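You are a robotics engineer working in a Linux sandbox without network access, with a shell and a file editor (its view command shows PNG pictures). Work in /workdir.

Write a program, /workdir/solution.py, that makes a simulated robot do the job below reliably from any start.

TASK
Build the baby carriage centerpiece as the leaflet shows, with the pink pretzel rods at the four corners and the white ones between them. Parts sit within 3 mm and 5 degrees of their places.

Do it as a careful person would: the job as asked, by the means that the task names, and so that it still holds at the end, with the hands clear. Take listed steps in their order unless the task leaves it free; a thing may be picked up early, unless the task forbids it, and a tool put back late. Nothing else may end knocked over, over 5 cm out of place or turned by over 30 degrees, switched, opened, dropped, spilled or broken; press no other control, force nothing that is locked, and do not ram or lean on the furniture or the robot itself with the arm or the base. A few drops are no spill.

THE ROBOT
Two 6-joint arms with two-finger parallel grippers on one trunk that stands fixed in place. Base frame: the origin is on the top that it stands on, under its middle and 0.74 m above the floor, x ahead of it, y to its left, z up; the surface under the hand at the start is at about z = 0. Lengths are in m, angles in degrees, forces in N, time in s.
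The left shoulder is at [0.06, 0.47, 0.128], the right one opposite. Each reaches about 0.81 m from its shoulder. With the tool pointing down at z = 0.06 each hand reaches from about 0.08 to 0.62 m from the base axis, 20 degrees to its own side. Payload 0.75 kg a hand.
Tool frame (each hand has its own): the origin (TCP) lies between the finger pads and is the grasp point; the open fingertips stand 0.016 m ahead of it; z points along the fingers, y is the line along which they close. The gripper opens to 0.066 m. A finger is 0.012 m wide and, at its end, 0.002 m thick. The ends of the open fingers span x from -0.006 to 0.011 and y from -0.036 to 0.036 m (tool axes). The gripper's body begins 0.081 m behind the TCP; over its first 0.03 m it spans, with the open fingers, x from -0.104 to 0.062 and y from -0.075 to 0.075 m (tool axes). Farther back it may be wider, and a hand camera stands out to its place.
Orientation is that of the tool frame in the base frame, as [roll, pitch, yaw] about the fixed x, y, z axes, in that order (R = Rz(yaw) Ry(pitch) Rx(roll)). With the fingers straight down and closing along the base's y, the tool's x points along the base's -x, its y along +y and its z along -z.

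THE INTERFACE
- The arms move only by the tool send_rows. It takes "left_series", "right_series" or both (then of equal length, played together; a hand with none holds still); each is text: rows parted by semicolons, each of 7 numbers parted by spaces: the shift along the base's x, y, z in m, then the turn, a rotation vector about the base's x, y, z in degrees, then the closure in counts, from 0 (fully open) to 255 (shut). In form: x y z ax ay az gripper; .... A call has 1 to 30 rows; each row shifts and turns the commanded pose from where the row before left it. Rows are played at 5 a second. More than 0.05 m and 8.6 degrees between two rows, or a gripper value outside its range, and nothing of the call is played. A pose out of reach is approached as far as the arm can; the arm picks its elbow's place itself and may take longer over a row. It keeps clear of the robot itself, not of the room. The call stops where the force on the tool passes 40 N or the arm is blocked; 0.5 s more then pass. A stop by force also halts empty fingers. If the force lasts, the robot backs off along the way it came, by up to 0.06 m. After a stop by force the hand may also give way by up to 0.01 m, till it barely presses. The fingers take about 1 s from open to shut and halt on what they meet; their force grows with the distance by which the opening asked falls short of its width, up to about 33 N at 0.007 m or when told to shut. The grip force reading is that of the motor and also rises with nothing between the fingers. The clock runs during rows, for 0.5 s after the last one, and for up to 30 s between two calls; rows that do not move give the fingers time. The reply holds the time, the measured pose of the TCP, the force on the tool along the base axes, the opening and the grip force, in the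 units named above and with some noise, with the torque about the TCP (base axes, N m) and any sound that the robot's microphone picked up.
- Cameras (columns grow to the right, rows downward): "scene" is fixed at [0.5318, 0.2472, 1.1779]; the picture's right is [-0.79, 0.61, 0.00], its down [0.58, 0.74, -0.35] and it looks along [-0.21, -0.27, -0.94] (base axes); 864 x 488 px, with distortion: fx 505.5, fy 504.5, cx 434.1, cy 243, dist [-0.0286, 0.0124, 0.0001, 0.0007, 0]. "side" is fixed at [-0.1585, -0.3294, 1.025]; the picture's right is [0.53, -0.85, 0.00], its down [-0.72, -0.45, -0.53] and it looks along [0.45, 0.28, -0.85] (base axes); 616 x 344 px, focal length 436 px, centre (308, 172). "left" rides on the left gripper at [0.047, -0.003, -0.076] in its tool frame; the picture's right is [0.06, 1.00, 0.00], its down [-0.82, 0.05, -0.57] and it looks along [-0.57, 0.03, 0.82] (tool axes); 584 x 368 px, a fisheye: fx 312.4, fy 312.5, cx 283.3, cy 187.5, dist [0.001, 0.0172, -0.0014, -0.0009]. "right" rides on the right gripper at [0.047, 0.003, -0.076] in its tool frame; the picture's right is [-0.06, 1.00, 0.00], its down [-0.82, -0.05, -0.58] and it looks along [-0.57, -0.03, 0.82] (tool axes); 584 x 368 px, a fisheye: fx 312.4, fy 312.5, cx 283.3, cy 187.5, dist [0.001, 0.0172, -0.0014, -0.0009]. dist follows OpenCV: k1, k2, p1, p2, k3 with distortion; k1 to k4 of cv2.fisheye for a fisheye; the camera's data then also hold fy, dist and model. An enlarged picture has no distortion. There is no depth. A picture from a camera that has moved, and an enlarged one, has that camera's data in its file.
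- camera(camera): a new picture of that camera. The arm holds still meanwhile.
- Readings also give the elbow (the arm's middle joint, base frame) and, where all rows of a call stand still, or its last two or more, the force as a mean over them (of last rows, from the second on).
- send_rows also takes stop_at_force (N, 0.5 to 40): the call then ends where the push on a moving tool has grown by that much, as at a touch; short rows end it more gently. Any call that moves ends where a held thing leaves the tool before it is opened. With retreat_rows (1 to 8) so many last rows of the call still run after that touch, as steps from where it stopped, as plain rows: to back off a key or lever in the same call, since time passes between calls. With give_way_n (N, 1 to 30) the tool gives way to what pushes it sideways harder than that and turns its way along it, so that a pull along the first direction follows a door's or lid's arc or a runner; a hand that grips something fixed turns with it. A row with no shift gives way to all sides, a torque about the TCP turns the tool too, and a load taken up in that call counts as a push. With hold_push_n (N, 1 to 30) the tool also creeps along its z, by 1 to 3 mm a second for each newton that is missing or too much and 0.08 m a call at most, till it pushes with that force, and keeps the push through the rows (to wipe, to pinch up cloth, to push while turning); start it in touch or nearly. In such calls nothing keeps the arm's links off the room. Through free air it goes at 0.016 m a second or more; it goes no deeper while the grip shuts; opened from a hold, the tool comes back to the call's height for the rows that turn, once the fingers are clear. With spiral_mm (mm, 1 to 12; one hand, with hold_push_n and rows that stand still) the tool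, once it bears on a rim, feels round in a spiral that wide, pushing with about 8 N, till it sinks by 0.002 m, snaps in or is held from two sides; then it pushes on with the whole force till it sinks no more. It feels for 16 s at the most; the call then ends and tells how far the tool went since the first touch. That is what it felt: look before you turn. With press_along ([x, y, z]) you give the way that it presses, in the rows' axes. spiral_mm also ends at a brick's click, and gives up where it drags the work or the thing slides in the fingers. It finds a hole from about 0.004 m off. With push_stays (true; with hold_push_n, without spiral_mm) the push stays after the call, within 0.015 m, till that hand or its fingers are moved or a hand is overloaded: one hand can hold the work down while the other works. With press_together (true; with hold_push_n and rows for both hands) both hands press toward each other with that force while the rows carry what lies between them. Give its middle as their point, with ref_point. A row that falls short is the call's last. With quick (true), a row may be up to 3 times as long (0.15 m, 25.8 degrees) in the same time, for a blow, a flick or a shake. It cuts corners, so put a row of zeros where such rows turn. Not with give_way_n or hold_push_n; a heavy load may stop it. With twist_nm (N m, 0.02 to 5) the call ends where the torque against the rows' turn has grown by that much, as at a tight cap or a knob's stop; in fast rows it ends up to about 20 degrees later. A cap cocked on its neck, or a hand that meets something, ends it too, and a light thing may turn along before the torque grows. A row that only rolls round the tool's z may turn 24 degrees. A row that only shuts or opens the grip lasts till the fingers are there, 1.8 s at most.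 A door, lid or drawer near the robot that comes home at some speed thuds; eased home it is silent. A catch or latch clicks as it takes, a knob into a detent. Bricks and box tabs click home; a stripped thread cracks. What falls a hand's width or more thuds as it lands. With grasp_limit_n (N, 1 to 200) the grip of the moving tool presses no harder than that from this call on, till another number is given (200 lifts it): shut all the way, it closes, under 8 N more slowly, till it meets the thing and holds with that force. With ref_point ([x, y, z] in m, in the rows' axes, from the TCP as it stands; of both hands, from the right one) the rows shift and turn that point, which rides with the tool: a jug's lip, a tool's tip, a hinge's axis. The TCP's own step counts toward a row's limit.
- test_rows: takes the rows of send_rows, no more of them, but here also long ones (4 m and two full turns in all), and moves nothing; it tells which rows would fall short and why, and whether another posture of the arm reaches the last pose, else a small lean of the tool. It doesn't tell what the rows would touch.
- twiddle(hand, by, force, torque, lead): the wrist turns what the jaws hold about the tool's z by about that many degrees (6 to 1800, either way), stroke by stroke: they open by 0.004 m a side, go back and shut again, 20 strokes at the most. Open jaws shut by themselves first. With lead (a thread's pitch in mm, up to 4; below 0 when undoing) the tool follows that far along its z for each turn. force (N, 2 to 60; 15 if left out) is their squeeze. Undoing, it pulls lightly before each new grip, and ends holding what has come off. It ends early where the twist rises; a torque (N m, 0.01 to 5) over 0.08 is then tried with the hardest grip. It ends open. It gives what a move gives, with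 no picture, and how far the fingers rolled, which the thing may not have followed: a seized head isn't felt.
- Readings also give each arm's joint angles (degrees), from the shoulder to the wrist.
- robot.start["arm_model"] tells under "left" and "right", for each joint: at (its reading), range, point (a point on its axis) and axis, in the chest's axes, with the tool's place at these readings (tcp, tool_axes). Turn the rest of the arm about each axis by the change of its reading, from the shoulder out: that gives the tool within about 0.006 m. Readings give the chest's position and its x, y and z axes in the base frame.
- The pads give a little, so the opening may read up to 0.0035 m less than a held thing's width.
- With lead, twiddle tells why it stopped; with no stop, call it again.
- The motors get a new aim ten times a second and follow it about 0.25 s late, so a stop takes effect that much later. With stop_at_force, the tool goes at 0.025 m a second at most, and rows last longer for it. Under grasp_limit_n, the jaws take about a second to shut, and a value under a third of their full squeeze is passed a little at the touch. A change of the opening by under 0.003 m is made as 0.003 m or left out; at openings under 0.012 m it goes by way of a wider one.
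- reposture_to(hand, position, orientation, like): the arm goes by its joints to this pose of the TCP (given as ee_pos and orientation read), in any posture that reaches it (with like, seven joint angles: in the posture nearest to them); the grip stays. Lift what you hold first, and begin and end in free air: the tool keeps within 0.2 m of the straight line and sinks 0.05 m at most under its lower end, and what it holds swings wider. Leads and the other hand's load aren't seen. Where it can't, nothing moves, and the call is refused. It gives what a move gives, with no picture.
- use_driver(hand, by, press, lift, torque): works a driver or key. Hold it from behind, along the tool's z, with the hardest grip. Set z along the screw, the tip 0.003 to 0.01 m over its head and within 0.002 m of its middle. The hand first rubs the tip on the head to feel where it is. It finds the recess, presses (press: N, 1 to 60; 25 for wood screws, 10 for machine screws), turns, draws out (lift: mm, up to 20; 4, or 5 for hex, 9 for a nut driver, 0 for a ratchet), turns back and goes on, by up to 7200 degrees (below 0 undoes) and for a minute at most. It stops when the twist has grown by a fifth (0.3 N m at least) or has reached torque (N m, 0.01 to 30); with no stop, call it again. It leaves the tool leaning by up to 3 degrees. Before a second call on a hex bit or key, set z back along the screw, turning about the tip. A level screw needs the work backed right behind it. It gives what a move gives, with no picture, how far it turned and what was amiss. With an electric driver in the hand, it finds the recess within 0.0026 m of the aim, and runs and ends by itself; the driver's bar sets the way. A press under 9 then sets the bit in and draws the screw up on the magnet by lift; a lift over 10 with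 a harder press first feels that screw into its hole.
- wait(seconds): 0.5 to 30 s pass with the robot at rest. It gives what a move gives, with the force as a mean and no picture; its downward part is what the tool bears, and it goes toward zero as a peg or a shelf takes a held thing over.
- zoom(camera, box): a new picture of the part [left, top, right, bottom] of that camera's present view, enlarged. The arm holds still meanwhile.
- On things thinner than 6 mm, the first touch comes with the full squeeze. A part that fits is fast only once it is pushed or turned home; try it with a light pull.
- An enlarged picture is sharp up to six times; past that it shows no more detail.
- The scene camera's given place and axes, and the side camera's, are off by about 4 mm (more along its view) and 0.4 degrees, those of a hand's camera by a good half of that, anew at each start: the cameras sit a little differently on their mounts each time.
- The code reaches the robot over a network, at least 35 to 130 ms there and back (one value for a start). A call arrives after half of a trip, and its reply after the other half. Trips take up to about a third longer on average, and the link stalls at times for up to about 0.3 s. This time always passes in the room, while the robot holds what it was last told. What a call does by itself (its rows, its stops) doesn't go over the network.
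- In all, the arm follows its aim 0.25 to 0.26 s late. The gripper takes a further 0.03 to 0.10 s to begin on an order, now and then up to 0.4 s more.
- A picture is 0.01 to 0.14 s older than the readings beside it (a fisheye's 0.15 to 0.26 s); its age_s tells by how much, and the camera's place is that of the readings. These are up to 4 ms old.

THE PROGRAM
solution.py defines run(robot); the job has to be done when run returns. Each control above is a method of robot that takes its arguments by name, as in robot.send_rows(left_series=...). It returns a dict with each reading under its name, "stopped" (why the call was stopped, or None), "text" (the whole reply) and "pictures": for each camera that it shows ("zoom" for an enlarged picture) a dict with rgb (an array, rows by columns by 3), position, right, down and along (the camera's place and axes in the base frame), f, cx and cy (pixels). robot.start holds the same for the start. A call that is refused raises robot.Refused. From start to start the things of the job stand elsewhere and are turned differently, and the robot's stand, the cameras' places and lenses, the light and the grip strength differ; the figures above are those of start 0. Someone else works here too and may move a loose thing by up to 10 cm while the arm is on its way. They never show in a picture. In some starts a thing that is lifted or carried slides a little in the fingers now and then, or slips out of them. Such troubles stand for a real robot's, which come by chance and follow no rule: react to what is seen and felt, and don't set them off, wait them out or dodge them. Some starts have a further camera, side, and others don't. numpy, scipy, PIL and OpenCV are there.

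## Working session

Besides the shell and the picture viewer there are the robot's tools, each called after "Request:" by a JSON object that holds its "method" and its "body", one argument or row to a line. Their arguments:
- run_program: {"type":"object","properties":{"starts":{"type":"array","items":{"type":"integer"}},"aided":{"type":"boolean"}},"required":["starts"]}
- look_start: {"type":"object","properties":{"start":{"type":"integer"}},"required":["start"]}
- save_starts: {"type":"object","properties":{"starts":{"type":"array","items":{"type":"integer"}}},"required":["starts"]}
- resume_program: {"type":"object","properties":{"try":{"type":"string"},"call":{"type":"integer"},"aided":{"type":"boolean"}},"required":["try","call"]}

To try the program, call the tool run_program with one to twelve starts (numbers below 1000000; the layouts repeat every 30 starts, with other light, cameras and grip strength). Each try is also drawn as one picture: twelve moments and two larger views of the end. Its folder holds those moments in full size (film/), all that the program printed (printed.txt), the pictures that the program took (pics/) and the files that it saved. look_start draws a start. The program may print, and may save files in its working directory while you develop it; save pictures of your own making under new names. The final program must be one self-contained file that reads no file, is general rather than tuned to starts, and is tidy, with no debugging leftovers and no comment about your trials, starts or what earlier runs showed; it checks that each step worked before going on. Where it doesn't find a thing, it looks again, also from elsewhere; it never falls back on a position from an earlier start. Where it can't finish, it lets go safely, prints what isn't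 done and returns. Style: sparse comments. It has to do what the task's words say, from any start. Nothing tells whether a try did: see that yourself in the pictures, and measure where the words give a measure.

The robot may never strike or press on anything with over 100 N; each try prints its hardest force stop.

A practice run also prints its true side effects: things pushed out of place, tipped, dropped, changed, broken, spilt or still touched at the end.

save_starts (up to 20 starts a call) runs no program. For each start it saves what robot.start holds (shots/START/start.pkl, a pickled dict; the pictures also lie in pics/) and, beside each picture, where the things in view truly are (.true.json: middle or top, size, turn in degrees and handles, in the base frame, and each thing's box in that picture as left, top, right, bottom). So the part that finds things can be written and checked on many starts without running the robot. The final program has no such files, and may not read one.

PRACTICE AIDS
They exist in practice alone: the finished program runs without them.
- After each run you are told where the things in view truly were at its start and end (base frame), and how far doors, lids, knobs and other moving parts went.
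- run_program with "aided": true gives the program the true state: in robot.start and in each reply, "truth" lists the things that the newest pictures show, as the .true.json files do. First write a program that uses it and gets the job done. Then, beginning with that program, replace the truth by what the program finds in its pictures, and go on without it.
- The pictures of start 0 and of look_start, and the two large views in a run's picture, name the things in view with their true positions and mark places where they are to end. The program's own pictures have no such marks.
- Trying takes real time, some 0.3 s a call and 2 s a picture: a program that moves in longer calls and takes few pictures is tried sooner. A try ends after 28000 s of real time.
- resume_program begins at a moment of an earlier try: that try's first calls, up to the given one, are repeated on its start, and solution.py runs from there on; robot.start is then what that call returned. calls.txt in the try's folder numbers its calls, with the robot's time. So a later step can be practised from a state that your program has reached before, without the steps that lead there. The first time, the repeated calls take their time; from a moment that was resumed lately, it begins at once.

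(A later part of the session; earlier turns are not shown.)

```bash
cd /workdir && sed -n 271,520p src/i_job.py
```

```text
    def take(self, arm, thing, grasp):
        self.close_in(arm, thing, grasp)
        root, away = thing.root, self.way_out(thing)
        if root is not thing:
            root.loosen(spread(1, 1, 0, 0, 0, 0.5))
        local = twist(untwist(inv(arm.T) @ thing.T @ grasp.T) * (1, 0, 1, 0, 1, 0)) @ inv(grasp.T)
        thing.origin, thing.seat, arm.held = (thing.parent, thing.local, thing.seat), None, thing
        thing.reset(arm, local, moved_cov(spread(1.2, 0.25, 1.2, 0.8, 2, 0.8), inv(local)))
        arm.glide(pose(away) @ arm.T, 0.006, free=False)
        trace('lifted', arm.width / MM)

    def lay_down(self, arm, T):
        thing = arm.held
        self.make_way(arm, T @ inv(thing.local))
        self.go(arm, shift(z=0.04) @ T @ inv(thing.local))
        self.slacken(thing)
        self.see(self.picture(arm.side), thing)
        arm.settle(shift(z=0.012) @ T @ inv(thing.local), 2 * MM, 2)
        arm.glide(shift(z=-0.001) @ T @ inv(thing.local), 0.004, free=False)
        thing.reset(None, T, 0 * ON_TABLE)
        thing.loosen(0.3 * thing.play())
        self.let_go(arm, arm.width + 0.014, arm.T)

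    def slacken(self, thing):
        """Allows for a held part's having slid in the fingers and pushed the carriage."""
        thing.loosen(0.08 * thing.play())
        self.chassis.loosen(spread(1, 1, 0, 0, 0, 0.5) * (1.5 if thing.kind is WHEEL else 0.1))

    def doubt(self, base, thing, points):
        cov = self.belief.doubt(base, thing)
        return max(np.sqrt(np.linalg.eigvalsh(moved_cov(cov, pose(-p))[:3, :3])[-1]) for p in points)

    def see_carriage(self, view, base):
        bases = [t for t in self.all_of(CHASSIS, DECK) if t is base or t.home and base.kind is CHASSIS]
        return [self.see(view, t) for t in bases]

    def watch(self, plan, sure, wide=False):
        """Looks at the held part and its seat with one camera after the other, until its tips are known so well."""
        base, thing, seat, seen = plan.base, plan.thing, plan.seat, []
        mouths = apply(base.T @ pose(seat.way * seat.stroke) @ plan.placed, thing.kind.tips)
        for name in (self.other(plan.arm).side, plan.arm.side, *self.fixed):
            points = self.in_sight(name, [base, thing] if name == plan.arm.side else [thing])
            if points is None:
                continue
            if name == plan.arm.side:
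                view = self.picture(name, points, 0.008)
            else:
                view = self.picture(name, np.r_[mouths, apply(thing.T, thing.kind.points)], 0.06 if wide else 0.02)
            there = [self.see(view, base.root, True)] if wide else self.see_carriage(view, base)
            seen.append((True in there, self.see(view, thing) is True))
            if np.any(seen, 0).all() and len(seen) > wide and self.doubt(base, thing, thing.kind.tips) < sure:
                break
        trace('watch', [f'{a:d}{b:d}' for a, b in seen], np.array(plan.misfit()) / MM, self.doubt(base, thing, thing.kind.tips) / MM,
              rotvec(inv(base.T) @ thing.T @ inv(plan.placed)) / DEG)
        if not any(there for there, _ in seen):
            raise Missing(base)
        if not any(held for _, held in seen):
            raise Failed(f'the {thing.kind.name} is not seen in the fingers')

    def post_observer(self, plan):
        """Takes the other hand's camera to where it sees the part go in."""
        arm, thing, stroke = plan.arm, plan.thing, plan.seat.stroke
        hover = plan.goal(stroke + 0.016)
        poses = hover, plan.goal(0), plan.goal(0) @ BACK, shift(z=0.06) @ hover
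        postures = [q for q in (ik(arm.side, T) for T in poses) if q is not None]
        if not postures:
            raise Failed(f'the seat is out of the {arm.side} arm\'s reach')
        balls = np.concatenate([arm_balls(arm.side, q, self.hand(arm)) for q in postures]) + (0, 0, 0, 0.01)
        rest = [t for t in self.things if t is not thing]
        keys = [apply(plan.goal(stroke + h) @ thing.local, thing.kind.tips) for h in (0.002, 0.008)]
        keys += [apply(plan.goal(0) @ thing.local, (thing.kind.tips + 2 * thing.kind.middle) / 3)]
        scenery = [(t.kind.shape, t.T) for t in rest] + self.masks(arm, postures[0])
        self.go_look(self.other(arm), np.concatenate(keys), (0.2, 0.26, 0.32), 42, Room([(t.kind, t.T) for t in rest], balls),
                     scenery, lambda out: 0.5 * (1 - abs(out @ hover[:3, 1])))
        self.make_way(arm, hover, 0.01)

    def engage(self, plan):
        """Pecks at the seat's mouth until the part's tips are seen to be in."""
        arm, stroke = plan.arm, plan.seat.stroke
        for peck in range(8):
            aside = np.cross(plan.seat.way, self.chance.normal(size=3)) * min(0.08 * peck, 0.4) * MM
            for _ in range(3):
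                arm.settle(plan.goal(stroke + 0.003, aside), 1.0 * MM, 2)
                self.watch(plan, 0.35 * MM)
                if plan.misfit()[1] < 1.3 * MM:
                    break
            arm.glide(plan.goal(stroke - 0.006, aside), 0.003, free=False)
            self.slacken(plan.thing)
            self.watch(plan, 0.5 * MM)
            trace('peck', peck, (plan.misfit()[0] - stroke) / MM)
            if plan.misfit()[0] < stroke - 0.0025:
                return True
        return False

    def push_home(self, plan):
        for tolerance in mm(1.2, 1.5, 2.5):
            plan.arm.glide(plan.goal(-0.0015), 0.004, free=False)
            self.slacken(plan.thing)
            self.watch(plan, 0.5 * MM)
            if plan.misfit()[0] < tolerance:
                return True
        return False

    def put(self, plan):
        arm, thing, seat = plan.arm, plan.thing, plan.seat
        self.post_observer(plan)
        self.go(arm, plan.goal(seat.stroke + 0.016))
        for _ in range(3):
            self.slacken(thing)
            self.watch(plan, 0.8 * MM, wide=True)
            arm.settle(plan.goal(seat.stroke + 0.008), 1.5 * MM, 2)
            self.watch(plan, 0.3 * MM)
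            if self.engage(plan) and self.push_home(plan):
                break
            arm.glide(plan.goal(seat.stroke + 0.016), 0.004, free=False)
        else:
            raise Failed(f'the {thing.kind.name} does not go in')
        centred, opening = plan.goal(max(plan.misfit()[0], 0)), plan.grasp.width + 0.009
        thing.reset(plan.base, plan.placed, spread(0.1, 0.1, 0.1, 0.1, 0.1, 0.1))
        thing.seat, thing.placed = seat, plan.placed
        self.let_go(arm, opening, centred)
        self.chassis.loosen(spread(1, 1, 0, 0, 0, 0.5))
        self.inspect(thing)

    def off_seat(self, thing):
        """How far and by what angle a part is off its place."""
        kind, T = thing.kind, inv(thing.placed) @ thing.local
        angle = np.linalg.norm(rotvec(T) if kind.spin is None else np.cross(T[:3, :3] @ kind.spin, kind.spin))
        return np.linalg.norm(apply(T, kind.middle) - kind.middle), angle

    def inspect(self, thing):
        """Measures where a released part sits; one that seems out of true is measured again from elsewhere."""
        base, share = thing.parent, 0.7 if thing.setbacks < 2 else 1.0
        thing.home, found = False, False
        for standing in (True, False):
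            thing.reset(base, thing.local, thing.play())
            for view in self.glances(thing, standing):
                if True in self.see_carriage(view, base) and self.see(view, thing):
                    found = True
                    if self.doubt(base, thing, [thing.kind.middle]) < 0.5 * MM:
                        break
            distance, angle = self.off_seat(thing)
            trace('inspect', thing.kind.name, found, untwist(inv(thing.placed) @ thing.local) / np.r_[[MM] * 3, [DEG] * 3],
                  distance / MM, angle / DEG, 'doubt', self.doubt(base, thing, [thing.kind.middle]) / MM)
            if found and distance < 3 * MM * share and angle < 5 * DEG * share:
                thing.home = True
                return
        if not found:
            raise Missing(thing)
        thing.setbacks += 1

    def shove(self, arm, thing, grasp, track):
        """Slides the carriage over the table."""
        chassis = self.chassis
        self.park(self.other(arm))
        self.close_in(arm, thing, grasp)
        held, drift = inv(chassis.T) @ arm.T, chassis.T @ inv(track[0])
        path = [ik(arm.side, shift(z=0.001) @ blend(drift @ T, T, s) @ held) for T, s in zip(track, np.linspace(0, 1, len(track)))]
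        if all(q is not None for q in path):
            arm.follow(path, free=False)
        T = arm.T @ inv(held)
        chassis.reset(None, flat(T[0, 3], T[1, 3], yaw_of(T)), spread(4, 4, 0.1, 0.05, 0.05, 4))
        self.unchecked = [t for t in self.all_of(DECK, WHEEL, thing.kind) if t.seat]
        self.let_go(arm, grasp.opening, arm.T)
        if not self.see(self.picture(arm.side), chassis, True):
            raise Missing(chassis)
        trace('shoved', untwist(inv(track[-1]) @ chassis.T) / np.r_[[MM] * 3, [DEG] * 3])

    def advance(self, steps, fresh):
        """Does the next thing for the first of these steps: moves the carriage, moves a part, or fits one."""
        kind, seats = steps[0]
        things = self.loose(kind)
        plan = self.plan(self.picks(things), seats)
        cost = plan.cost if plan else np.inf
        if fresh:
            self.census()
        if (fresh or cost > 5) and self.shoves < 12 and (shove := self.better_station(steps, not plan)):
            self.shoves += 1
            if not fresh:
                self.census()
            return self.shove(*shove)
        for thing in [t for t in things if not t.parent and cost > 5 and t.setbacks < 4]:
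            for total, arm, grasp, T in self.detour(thing, seats):
                trace('detour', kind.name, cost, total, T[:2, 3])
                if total + 1 < cost:
                    thing.setbacks += 1
                    self.take(arm, thing, grasp)
                    return self.lay_down(arm, T)
        if not plan:
            raise Failed(f'there is no way to fit the {kind.name}')
        trace('plan', kind.name, plan.arm.side, float(cost), plan.seat.T[:3, 3] / MM, 'tilt', float(np.arccos(-plan.grasp.T[2, 2]) / DEG))
        if not plan.arm.held:
            self.take(plan.arm, plan.thing, plan.grasp)
        self.put(plan)

    def recover(self, trouble):
        thing = trouble.thing
        thing.setbacks += 1
        if isinstance(trouble, Dropped):
            fell, (parent, local, thing.seat) = thing.T, thing.origin
            thing.parent.held = None
            thing.reset(parent, local, 0 * ON_TABLE)
            if parent and self.confirm(thing):
                return
            thing.reset(None, fell, ON_TABLE)
        self.refind(thing.root)
        if thing.parent and not self.confirm(thing):
            self.refind(thing)

    def open_steps(self):
        """The leaflet's steps that are not done, stage by stage."""
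        stages = [[(kind, self.free(seats)) for kind, seats in stage if self.free(seats)] for stage in STAGES]
        return [steps for steps in stages if steps]

    def build(self):
        for arm in self.arms.values():
            self.calibrate_mount(arm)
        self.survey()
        self.chance, self.unchecked, self.shoves = np.random.default_rng(0), [], 0
        left, troubles, reviewed, trouble = None, 0, False, None
        for _ in range(90):
            try:
                if isinstance(trouble, (Missing, Dropped)):
                    self.recover(trouble)
                trouble = None
                while self.unchecked:
                    if self.unchecked[0].seat:
                        self.inspect(self.unchecked[0])
                    self.unchecked.pop(0)
                stages = self.open_steps()
                if stages:
                    fresh, left = left is None or len(stages) < left, min(left or 9, len(stages))
                    self.advance(stages[0], fresh)
                elif reviewed:
                    return
                else:
                    self.unchecked, reviewed = self.all_of(WHEEL, DECK, HOOD, HANDLE, WHITE_ROD, PINK_ROD, SIGN), True
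            except Failed as error:
                trace('TROUBLE', str(error))
                trouble, troubles = error, troubles + 1
                if troubles > 14:
                    raise
        raise Failed('the parts do not stay in place')
```

```bash
cd /workdir && ls runs/ | tail -8; wc -l runs/014_start34/trace.txt runs/014_start41/trace.txt; grep -n "TROUBLE\|jumped\|inspect\|peck\|plan \|shove" runs/014_start41/trace.txt | cut -c1-170 | head -150
```

```text
013_start11
013_start15
013_start17
013_start2
013_start9
014_start2
014_start34
014_start41
  553 runs/014_start34/trace.txt
  706 runs/014_start41/trace.txt
 1259 total
11:22 20s plan long panel left 0.0 [ 0. 39. 45.] tilt 0.0
21:48 84s peck 0 -6.18
23:55 93s inspect long panel True [ 0.46 -0.23  0.62 -0.13 -0.13 -0.12] 0.76 0.22 doubt 0.35
24:55 93s plan long panel left 0.11 [  0. -39.  45.] tilt 15.0
35:84 144s peck 0 -5.44
37:91 153s inspect long panel True [-0.55 -0.28  0.17 -0.48  0.27  0.27] 0.46 0.61 doubt 0.38
38:91 153s plan end panel left 0.0 [-86.   0.  45.] tilt 0.0
48:117 208s peck 0 -7.72
50:124 217s inspect end panel True [ 0.07 -0.27  0.4  -0.19 -0.02 -0.64] 0.44 0.67 doubt 0.16
51:124 217s plan end panel left 0.11 [86.  0. 45.] tilt 15.0
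61:153 277s peck 0 -5.62
64:163 289s inspect end panel True [-0.12 -0.35  0.7   0.17 -0.    0.05] 0.83 0.18 doubt 0.2
65:169 289s plan deck right 0.11 [  0.   0. 100.] tilt 15.0
75:198 341s peck 0 -7.74
77:205 349s inspect deck True [ 0.24  0.47 -0.06 -0.4   0.05 -0.16] 0.71 0.44 doubt 0.33
78:210 349s shove [ 0.32 -0.  ] 63.0 left deck [2.17 3.53] [1.02 1.46]
82:227 396s shoved [-2.9   2.79  0.    0.   -0.   -0.95]
83:230 396s inspect deck True [-0.38  0.29 -0.26  0.03 -0.07  0.35] 0.56 0.36 doubt 0.4
84:230 396s plan wheel left 0.67 [-56.  56.  30.] tilt 45.0
94:257 454s peck 0 -4.9
96:262 462s inspect wheel True [-0.14  0.72 -0.02  1.06 -0.19  0.15] 0.74 1.07 doubt 0.48
97:262 462s plan wheel left 0.71 [56. 56. 30.] tilt 45.0
103:282 516s jumped wheel 0.49 0.86 [-0.08 -0.89  2.35 -0.01  0.07 -0.23]
108:292 526s peck 0 -1.87
112:300 533s peck 1 -1.26
115:307 540s peck 2 -1.22
118:314 547s peck 3 -1.89
121:320 552s peck 4 -1.53
124:326 558s peck 5 -1.25
127:332 563s peck 6 -5.24
129:338 571s inspect wheel True [-0.12  0.61 -0.03  0.93 -0.09  0.32] 0.62 0.98 doubt 0.47
130:338 571s shove [0.26 0.03] -135.0 left deck [8 8] [0.7  2.11]
131:341 571s jumped hood 0.37 0.56 [0.84 1.33 0.01 0.   0.02 0.31]
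135:363 628s shoved [ 1.73  2.63  0.01 -0.01 -0.   -1.38]
136:364 628s jumped chassis 0.44 0.6 [ 1.85 -5.49 -0.06 -0.01 -0.01  0.37]
138:367 637s inspect wheel True [-0.89  4.15 -0.85  0.1  -0.27  0.08] 4.33 0.13 doubt 0.3
141:371 648s inspect wheel True [-0.99  4.1  -0.87  0.11 -0.29  0.1 ] 4.31 0.15 doubt 0.19
142:373 648s inspect wheel True [-0.13  0.55 -0.36 -0.06 -0.11 -0.97] 0.67 0.97 doubt 0.15
143:374 648s jumped chassis 0.55 0.67 [1.29 0.41 0.03 0.   0.01 0.89]
144:374 648s inspect deck True [ 0.45  0.49  0.49 -0.23 -0.38 -0.59] 0.82 0.74 doubt 0.42
145:374 648s plan wheel right 0.84 [-56.  56.  30.] tilt 45.0
155:399 697s peck 0 -2.6
157:405 706s jumped deck 0.15 0.9 [-0.09  0.04 -0.82  0.23  0.16 -0.28]
158:405 706s inspect wheel True [-0.06  2.31 -0.1  -1.35 -0.87 -0.72] 2.31 1.53 doubt 0.36
161:409 719s inspect wheel True [-0.23  0.33 -1.19  0.18 -0.84 -0.21] 1.26 0.27 doubt 0.19
162:409 719s plan wheel left 0.72 [ 56. -56.  30.] tilt 45.0
172:439 785s peck 0 -5.28
174:445 793s inspect wheel True [ 0.08  0.47 -0.16  0.69  0.03 -0.62] 0.5 0.92 doubt 0.47
175:445 793s plan wheel left 2.09 [-56. -56.  30.] tilt 45.0
185:475 864s peck 0 -5.98
187:482 874s inspect wheel True [ 0.02  0.22 -0.29  0.65  0.08 -0.32] 0.37 0.72 doubt 0.48
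188:487 874s plan hood right 0.0 [-68.   0.  26.] tilt 0.0
198:511 924s peck 0 -6.02
200:516 930s inspect hood True [ 0.87  0.13 -0.61 -0.11 -0.23 -0.17] 0.99 0.3 doubt 0.28
201:516 930s plan handle right 2.74 [89.  0.  5.] tilt 52.0
211:542 974s peck 0 -2.28
214:551 981s peck 1 -1.86
217:559 988s peck 2 -4.49
219:566 996s inspect handle True [-0.01  0.32  0.2  -0.01  2.42  0.11] 1.71 2.42 doubt 0.24
220:566 996s plan white rod right 0.2 [-18.   0.   6.] tilt 30.0
227:587 1054s jumped white rod 0.55 0.67 [ 1.25  1.92 -1.63  1.21 -0.83 -0.31]
229:589 1057s jumped white rod 0.5 0.62 [-0.95 -3.57  0.85 -1.71  0.52 -0.02]
230:590 1057s jumped white rod 0.54 0.68 [ 6.87 14.07  2.23  8.4  -4.23 -0.14]
232:593 1062s jumped white rod 0.38 0.69 [ -5.84 -13.73   0.33  -7.29   3.23   0.15]
233:594 1062s jumped white rod 0.49 0.64 [-0.53  2.84 -2.79 -0.79  1.42 -0.47]
235:597 1068s jumped white rod 0.51 0.65 [-0.69 -4.14  2.67 -0.46 -0.3  -0.21]
236:598 1068s jumped white rod 0.54 0.68 [ 1.05  3.93 -1.17  1.91 -0.43 -0.59]
239:601 1072s peck 0 -4.07
240:604 1075s jumped white rod 0.56 0.7 [ 7.18 12.17  1.33  6.37 -3.88  0.56]
242:607 1080s jumped white rod 0.56 0.7 [ 5.95 10.67  1.59  6.16 -3.4  -1.08]
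245:614 1089s inspect white rod True [-0.42 -0.06  0.96  0.15 -0.22  0.06] 1.19 0.26 doubt 0.19
246:614 1089s plan white rod right 0.24 [ 20. -34.   6.] tilt 30.0
256:639 1144s peck 0 -7.03
257:642 1148s jumped white rod 0.54 0.66 [-0.84 -0.1  -3.24  0.68 -2.05  0.11]
259:646 1153s inspect white rod True [-0.71 -0.03  1.23 -0.25  0.46  0.04] 1.27 0.53 doubt 0.14
260:646 1153s plan white rod right 0.6 [20. 34.  6.] tilt 45.0
270:676 1218s peck 0 -6.9
272:684 1227s inspect white rod True [ 0.24 -0.22  1.08  0.1  -0.02  0.12] 1.15 0.1 doubt 0.31
273:684 1227s plan white rod right 0.63 [58.  0.  6.] tilt 45.0
282:708 1280s jumped white rod 0.53 0.66 [  6.35 -11.13  -4.19  -4.19  -3.09  -0.02]
284:709 1280s peck 0 -6.87
287:720 1292s inspect white rod True [-0.07  0.74  0.85 -0.35 -0.24 -0.03] 1.46 0.43 doubt 0.15
288:720 1292s plan pink rod right 0.2 [-18. -34.   6.] tilt 30.0
298:749 1350s peck 0 -7.38
300:757 1362s inspect pink rod True [ 0.1   0.83  1.07 -0.27  0.09  0.09] 1.57 0.28 doubt 0.16
301:757 1362s plan pink rod left 0.6 [-18.  34.   6.] tilt 45.0
308:783 1428s jumped pink rod 0.33 0.58 [ 9.85 -5.67  1.07 -2.22 -3.8   0.05]
309:784 1428s jumped pink rod 0.28 0.78 [-10.33   5.18   1.7    2.07   4.29  -0.23]
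311:787 1432s jumped pink rod 0.43 0.62 [ 7.81 -4.42 -1.14 -1.22 -2.07 -0.03]
312:788 1432s jumped pink rod 0.33 0.78 [-7.71  4.44  1.45  1.24  2.16 -0.13]
315:791 1436s peck 0 -7.9
318:802 1449s inspect pink rod True [ 0.03 -0.25  1.11  0.21 -0.1   0.05] 1.21 0.23 doubt 0.24
319:802 1449s plan pink rod right 1.12 [ 58. -34.   6.] tilt 45.0
329:830 1508s peck 0 -6.08
331:837 1515s inspect pink rod True [-0.85  0.18  0.94 -0.23 -0.08 -0.05] 1.4 0.24 doubt 0.22
332:837 1515s plan pink rod right 2.12 [58. 34.  6.] tilt 45.0
342:862 1569s peck 0 -7.03
344:869 1578s inspect pink rod True [-0.17  0.14  0.58 -0.46 -0.13 -0.03] 0.93 0.48 doubt 0.17
345:869 1578s plan sign right 0.79 [20.  0. 28.] tilt 60.0
355:901 1639s peck 0 -0.92
359:913 1649s peck 1 -1.1
362:920 1654s peck 2 -5.69
364:928 1662s inspect sign True [ 0.59 -0.18 -2.6  -0.01 -2.97  0.16] 4.68 2.98 doubt 0.18
367:933 1676s inspect sign True [ 0.67 -0.09 -2.6   0.09 -2.87  0.14] 4.49 2.87 doubt 0.35
368:933 1676s plan sign right 0.79 [20.  0. 28.] tilt 60.0
378:960 1720s peck 0 -0.15
381:966 1727s peck 1 -5.4
383:973 1736s inspect sign True [ 0.08 -0.5  -2.33 -1.61  0.62 -0.58] 3.18 1.82 doubt 0.24
386:976 1744s inspect sign True [ 0.17 -0.78 -2.1  -1.72  0.66 -0.81] 3.02 2.02 doubt 0.32
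387:976 1744s plan sign right 0.79 [20.  0. 28.] tilt 60.0
397:999 1779s peck 0 -0.73
401:1007 1787s peck 1 -0.72
404:1016 1795s jumped deck 0.65 0.77 [ 0.7   0.03 -4.41  0.27 -0.07  0.85]
406:1017 1795s peck 2 -3.07
408:1024 1804s inspect sign True [-0.24  0.12 -2.03  0.46  2.64 -0.23] 4.28 2.69 doubt 0.35
411:1026 1804s inspect sign True [-0.3   0.11 -2.04  0.47  2.7  -0.19] 4.31 2.74 doubt 0.31
412:1026 1804s plan sign right 0.79 [20.  0. 28.] tilt 60.0
422:1049 1837s peck 0 -0.34
425:1055 1843s peck 1 -0.44
429:1064 1852s peck 2 -4.7
431:1071 1861s inspect sign True [ 0.33  0.3  -1.83  2.09  0.11  0.1 ] 3.41 2.09 doubt 0.28
434:1074 1866s inspect sign True [ 0.12 -0.68 -2.3   1.59  0.32  0.23] 3.88 1.64 doubt 0.22
435:1074 1866s plan sign right 0.79 [20.  0. 28.] tilt 60.0
445:1096 1898s peck 0 -0.59
449:1103 1905s peck 1 -0.36
453:1112 1915s peck 2 -0.3
456:1119 1921s peck 3 -6.52
458:1126 1929s inspect sign True [-0.28  0.11 -1.91  0.82  2.83 -0.17] 4.54 2.95 doubt 0.31
461:1128 1929s inspect sign True [-0.36 -0.02 -1.98  0.77  2.87 -0.2 ] 4.57 2.98 doubt 0.27
462:1128 1929s plan sign right 0.79 [20.  0. 28.] tilt 60.0
472:1151 1964s peck 0 -0.39
475:1158 1970s peck 1 -6.31
477:1165 1978s inspect sign True [ 0.6  -0.18 -2.09  0.38  0.21 -0.11] 2.4 0.45 doubt 0.33
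479:1169 1988s inspect wheel True [-0.04  0.01 -1.43 -0.22 -0.07 -0.51] 1.43 0.56 doubt 0.19
480:1171 1988s inspect wheel True [ 0.02 -0.07 -1.68 -0.13 -0.06 -0.18] 1.68 0.22 doubt 0.27
482:1175 2003s jumped deck 0.16 0.92 [-1.6   0.04  2.1  -0.29 -0.24  0.01]
483:1175 2003s inspect wheel True [-1.22  0.61 -0.92  0.55 -0.9   0.84] 1.64 1.01 doubt 0.33
485:1178 2012s inspect wheel True [-0.68 -0.07 -0.81  0.02 -0.12  0.34] 1.06 0.34 doubt 0.17
486:1179 2012s inspect deck True [-0.74 -0.21  0.42 -0.11 -0.79  0.47] 1.18 0.93 doubt 0.37
487:1180 2012s inspect hood True [ 0.66  0.4  -0.98 -0.15 -0.33 -0.09] 1.19 0.37 doubt 0.42
488:1182 2012s inspect handle True [ 0.11  0.46  0.45 -0.1   2.59 -0.57] 1.91 2.65 doubt 0.28
489:1185 2012s inspect sign True [ 0.55 -0.69 -2.86 -0.19 -0.86 -0.26] 2.99 0.92 doubt 0.33
490:1187 2012s inspect white rod True [-0.3   0.56  0.65 -0.38  0.21 -0.11] 1.18 0.44 doubt 0.16
491:1189 2012s inspect pink rod True [-0.15  1.06  3.38 -0.07  0.27 -0.08] 3.57 0.28 doubt 0.48
494:1193 2028s inspect pink rod True [ 0.44  1.55  2.35  0.63 -0.63 -0.19] 2.51 0.89 doubt 0.25
495:1195 2028s inspect white rod True [-0.47  0.5   2.84  0.35  0.39  0.15] 2.84 0.52 doubt 0.31
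498:1198 2035s inspect white rod True [-0.6  -0.26  2.44 -0.89  0.84  0.4 ] 2.55 1.22 doubt 0.23
499:1200 2035s jumped white rod 0.45 0.67 [-0.31 -0.22 -6.01  1.58  2.13 -0.18]
500:1201 2035s inspect white rod True [ 0.24 -0.89  1.31 -0.16  0.42 -0.44] 1.65 0.45 doubt 0.3
501:1203 2035s inspect pink rod True [-0.77 -0.35  4.42 -1.29 -0.47  0.31] 4.72 1.37 doubt 0.34
```

```bash
cd /workdir && cat rv.py; cat tmp/t2.py; cat tmp/fake.py; cat sub.py; cat dev.py
```

```text
"""./py rv.py RUN n1 n2 ... [s=scale c=cols]: overlays of the fits made on those pictures"""
from dev import *
KINDS={k.name:k for k in globals().values() if isinstance(k,Kind)}
def load(run): return pickle.load(open(f'runs/{run}/log.pkl','rb'))
def picn(run,L,n):
    fs=sorted((f for f in glob.glob(f'runs/{run}/pics/*.png') if not os.path.basename(f).startswith('000')),key=lambda f:int(os.path.basename(f).split('_')[0]))
    ns=[e[1] for e in L if e[0]=='call' and e[2] in('camera','zoom')]
    return lv(fs[len(fs)-len(ns)+ns.index(n)])
def overlay(run,L,n,size=584,raw=False):
    n=max(e[1] for e in L if e[0]=='call' and e[2] in('camera','zoom') and e[1]<=n)
    v=picn(run,L,n);fs=[e[2] for e in L if e[0] in('fit','locate') and e[1]==n];sc=size/v.size[0]
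    im=cv2.resize(v.rgb[:,:,::-1].copy(),None,fx=sc,fy=sc,interpolation=cv2.INTER_AREA if sc<1 else cv2.INTER_CUBIC);txt=f'{n}'
    for k,f in enumerate(fs):
        v.T=f['camT'];col=[(255,0,0),(0,200,0),(0,0,255),(255,0,255),(0,255,255)][k%5]
        txt+=f" {f['kind'][:7]} {f['support']:.2f}/{f['count']}"
        if raw: continue
        oth=[(KINDS[nm].shape,T.astype(float)) for j,(nm,T) in enumerate(f['things']) if j!=f['idx']]+[(hand_mask(a[2]),fk(s,a[0]+a[1])) for s,a in f['arms'].items()]
        for p in Edges(KINDS[f['kind']].shape,f['T'],v,oth,step=5/sc).uv: cv2.circle(im,tuple(int(x) for x in((p+.5)*sc-.5)*16),14,col,-1,cv2.LINE_AA,4)
    cv2.putText(im,txt,(3,14),0,.45,(0,0,0),3);cv2.putText(im,txt,(3,14),0,.45,(0,255,255),1)
    return im
def tile(ims,cols,path='tmp/a.png'):
    h=max(i.shape[0] for i in ims);w=max(i.shape[1] for i in ims);rows=[]
    for r in range(0,len(ims),cols):
        h=max(i.shape[0] for i in ims[r:r+cols]);row=np.zeros((h,w*min(cols,len(ims)),3),np.uint8)
        for k,i in enumerate(ims[r:r+cols]): row[:i.shape[0],k*w:k*w+i.shape[1]]=i
        rows.append(row)
    cv2.imwrite(path,np.vstack(rows))
if __name__=='__main__':
    if os.path.exists('tmp/a.png'): os.remove('tmp/a.png')
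    o=dict(a.split('=') for a in sys.argv[1:] if '=' in a);ims=[]
    for a in sys.argv[1:]:
        if 'start' in a: run=a;L=load(run)
        elif '=' not in a: ims.append(overlay(run,L,int(a),int(o.get('s',500)),'raw' in o))
    tile(ims,int(o.get('c',3)))
from t6 import *
def rod(p):
    r=p['r']*MM;s=Shape().tube(mm(0,0,p['ch']),mm(0,0,p['low']),p['rc']*MM,CRUST,rings=(0,0)).tube(mm(0,0,0),mm(0,0,p['ch']),(p['rc']-p['ch'])*MM,CRUST,rings=(1,0),r_end=p['rc']*MM)
    low,top=p['low']*MM,p['top']*MM
    s.tube((0,0,low),(0,0,top),r,COATING,rings=(0,0))
    a=np.linspace(0,np.arccos(p['rc']/p['r']),3)
    for k,(u,v) in enumerate(zip(a,a[1:])):
        s.tube((0,0,low-r*np.sin(u)),(0,0,low-r*np.sin(v)),r*np.cos(u),COATING,rings=(0,1),r_end=r*np.cos(v))
    a=np.linspace(0,1.45,5)
    for u,v in zip(a,a[1:]):
        s.tube((0,0,top+r*np.sin(u)),(0,0,top+r*np.sin(v)),r*np.cos(u),COATING,rings=(0,.5),r_end=r*np.cos(v))
    return s
runs=['014_start34','014_start41']
G=groups('white rod',runs,most=30)+groups('pink rod',runs,most=30)
for g in G: g['cov']=spread(1,1,3,.5,.5,1)
p=bundle(rod,dict(r=7.3,rc=5.9,ch=.6,low=47.5,top=122.7),['r','rc','low','top','ch'],G,iters=(8,6,4,3,2,1.5,1.2))
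"""kinematic dry run of the whole job"""
from dev import *
import dev, time
from t_search import truth
class Fake:
    class Refused(Exception): pass
    def __init__(s,n): s.start=pickle.load(open(f'shots/{n}/start.pkl','rb'))
def follow(s,path,free=True): s.q=np.array(path[-1])-s.offset; s.width=s.width if s.closure==255 else OPEN*(1-s.closure/255)
Arm.follow=follow; Arm.resync=lambda s:setattr(s,'astray',False)
def op(s,w): s.set_opening(w); s.width=min(w,OPEN)
Arm.open=op
def world(n):
    w=Builder(Fake(n));tr=truth(n)
    for k,T in tr.items():
        if k is HANDLE: T=T@pose(-apply(k.rests[0],k.middle)*(1,1,0))@k.rests[0]
        t=w.add(k,None,T,ON_TABLE);t.rest=k.rests[0]
        for p,S in STOCK.get(k,()): w.add(p,t,S,ON_TABLE)
    for t in np.random.default_rng(n).permutation(w.all_of(WHITE_ROD))[:4]: t.kind=PINK_ROD
    for a in w.arms.values(): a.q=PARKED.copy()
    return w
def dry(n,verbose=False):
    w=world(n);t0=time.time();o=[]
    if len(w.things)<23: print(n,'incomplete',[t.kind.name for t in w.things if not t.parent]);return
    def tr(what,*a):
        if what=='shove': o.append(f'<{a[2][0]} {a[3][:4]} {a[0][0]:.2f},{a[0][1]:.2f},{a[1]:.0f}>')
        if what=='plan': o.append(f'{a[0][0]}{a[1][0]}{a[2]:.1f}')
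        if what=='detour': o.append(f'[detour {a[0][:4]} {a[1]:.1f} {a[2]:.1f}]')
        if what=='TROUBLE':
            o.append('!'+a[0][-34:])
            if sum(x[0]=='!' for x in o)>2: raise KeyboardInterrupt
        if verbose and what in('vantage',): o.append(f'(h{a[3]:.1f})')
    Builder.build.__globals__['trace']=tr
    ci=w.close_in
    def close_in(arm,thing,grasp):
        def shut(l): arm.width=grasp.width;arm.closure=255;return arm.width
        arm.shut=shut;ci(arm,thing,grasp)
    w.close_in=close_in;w.picture=lambda *a:None;w.see=lambda *a,**k:True;w.doubt=lambda *a:0;w.in_sight=lambda *a:np.zeros((9,3))
    w.survey,w.calibrate_mount=lambda:0,lambda a:0
    try: w.build(); o.append('parked' if w.park_both() else 'NOPARK')
    except (Failed,KeyboardInterrupt) as e: o.append('FAILED')
    print(n,f'{time.time()-t0:.0f}s',*o,flush=True);return w
if __name__=='__main__':
    for n in map(int,sys.argv[1:]): dry(n)
def sub(f,a,b):
    f='/workdir/src/'+f+'.py' if '/' not in f else f
    s=open(f).read();assert s.count(a)==1,(f,a[:60],s.count(a));open(f,'w').write(s.replace(a,b))
def cut(f,a,b,new):
    """replace from the start of a up to the start of b (None = end of file)"""
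    f='/workdir/src/'+f+'.py' if '/' not in f else f
    s=open(f).read();assert s.count(a)==1,(f,a[:60],s.count(a));i=s.index(a);j=len(s) if b is None else s.index(b,i+1)
    open(f,'w').write(s[:i]+new+s[j:])
import sys, json, glob, pickle, os
sys.path.insert(0,'/workdir')
import plt
from PIL import Image
def load_src(files=None):
    fs=sorted(glob.glob('/workdir/src/*.py')) if files is None else [glob.glob(f'/workdir/src/{f}_*.py')[0] for f in files]
    g={}
    for f in fs: exec(compile(open(f).read(),f,'exec'),g)
    return g
globals().update({k:v for k,v in load_src().items() if not k.startswith('__')})
np.set_printoptions(precision=2,suppress=True,linewidth=220)
def lv(path):
    path=path.replace('.png','')
    d=json.load(open(path+'.json'));d['rgb']=np.array(Image.open(path+'.png').convert('RGB'))
    return View(d)
def pic(run,n): return lv(glob.glob(f'/workdir/runs/{run}/pics/{n:03d}_*.png')[0])
def draw(view,things,scale=1.0,others=(),step=4,crop=None):
    im=cv2.resize(view.rgb[:,:,::-1].copy(),None,fx=scale,fy=scale,interpolation=cv2.INTER_CUBIC)
    for k,(sh,T) in enumerate(things):
        if not (sh.lines or sh.outlines): continue
        e=Edges(sh,T,view,[t for j,t in enumerate(things) if j!=k]+list(others),step=step/scale)
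        for p in e.uv: cv2.circle(im,tuple(int(v) for v in ((p+0.5)*scale-0.5)*16),14,[(255,0,0),(0,200,0),(0,0,255),(255,0,255),(0,255,255)][k%5],-1,cv2.LINE_AA,4)
    if crop: im=im[int(crop[1]*scale):int(crop[3]*scale),int(crop[0]*scale):int(crop[2]*scale)]
    return im
def back(view,uv,z=None,plane=None):
    xy=(np.atleast_2d(uv)-view.centre)/view.focal
    D=np.c_[xy,np.ones(len(xy))]@view.T[:3,:3].T;o=view.T[:3,3]
    n,d=(EZ,z) if plane is None else plane
    return o+D*((d-o@n)/(D@n))[:,None]
def rectify(view,T,x,y,res):
    X,Y=np.meshgrid(np.arange(x[0],x[1],res),np.arange(y[1],y[0],-res))
    uv=view.pixels(apply(T,np.c_[X.ravel(),Y.ravel(),np.zeros(X.size)])).reshape(X.shape+(2,)).astype(np.float32)
    return cv2.remap(view.rgb[:,:,::-1].copy(),uv,None,cv2.INTER_CUBIC)
def grid(im,x,y,res,step=0.01):
    im=im.copy();ov=im.copy()
    for v in np.arange(np.ceil(x[0]/step),x[1]/step):
        u=int(round((v*step-x[0])/res));cv2.line(ov,(u,0),(u,im.shape[0]),(255,0,0));cv2.putText(im,f'{v*step*1000:.0f}',(u+1,10),0,0.33,(0,255,255))
    for v in np.arange(np.ceil(y[0]/step),y[1]/step):
        u=int(round((y[1]-v*step)/res));cv2.line(ov,(0,u),(im.shape[1],u),(255,0,0));cv2.putText(im,f'{v*step*1000:.0f}',(0,u-1),0,0.33,(0,255,255))
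    return cv2.addWeighted(im,0.75,ov,0.25,0)
def show(T): return f'[{T[0,3]*1000:.1f} {T[1,3]*1000:.1f} {T[2,3]*1000:.1f}] rpy {Rotation.from_matrix(T[:3,:3]).as_euler("xyz",degrees=True)}'
```

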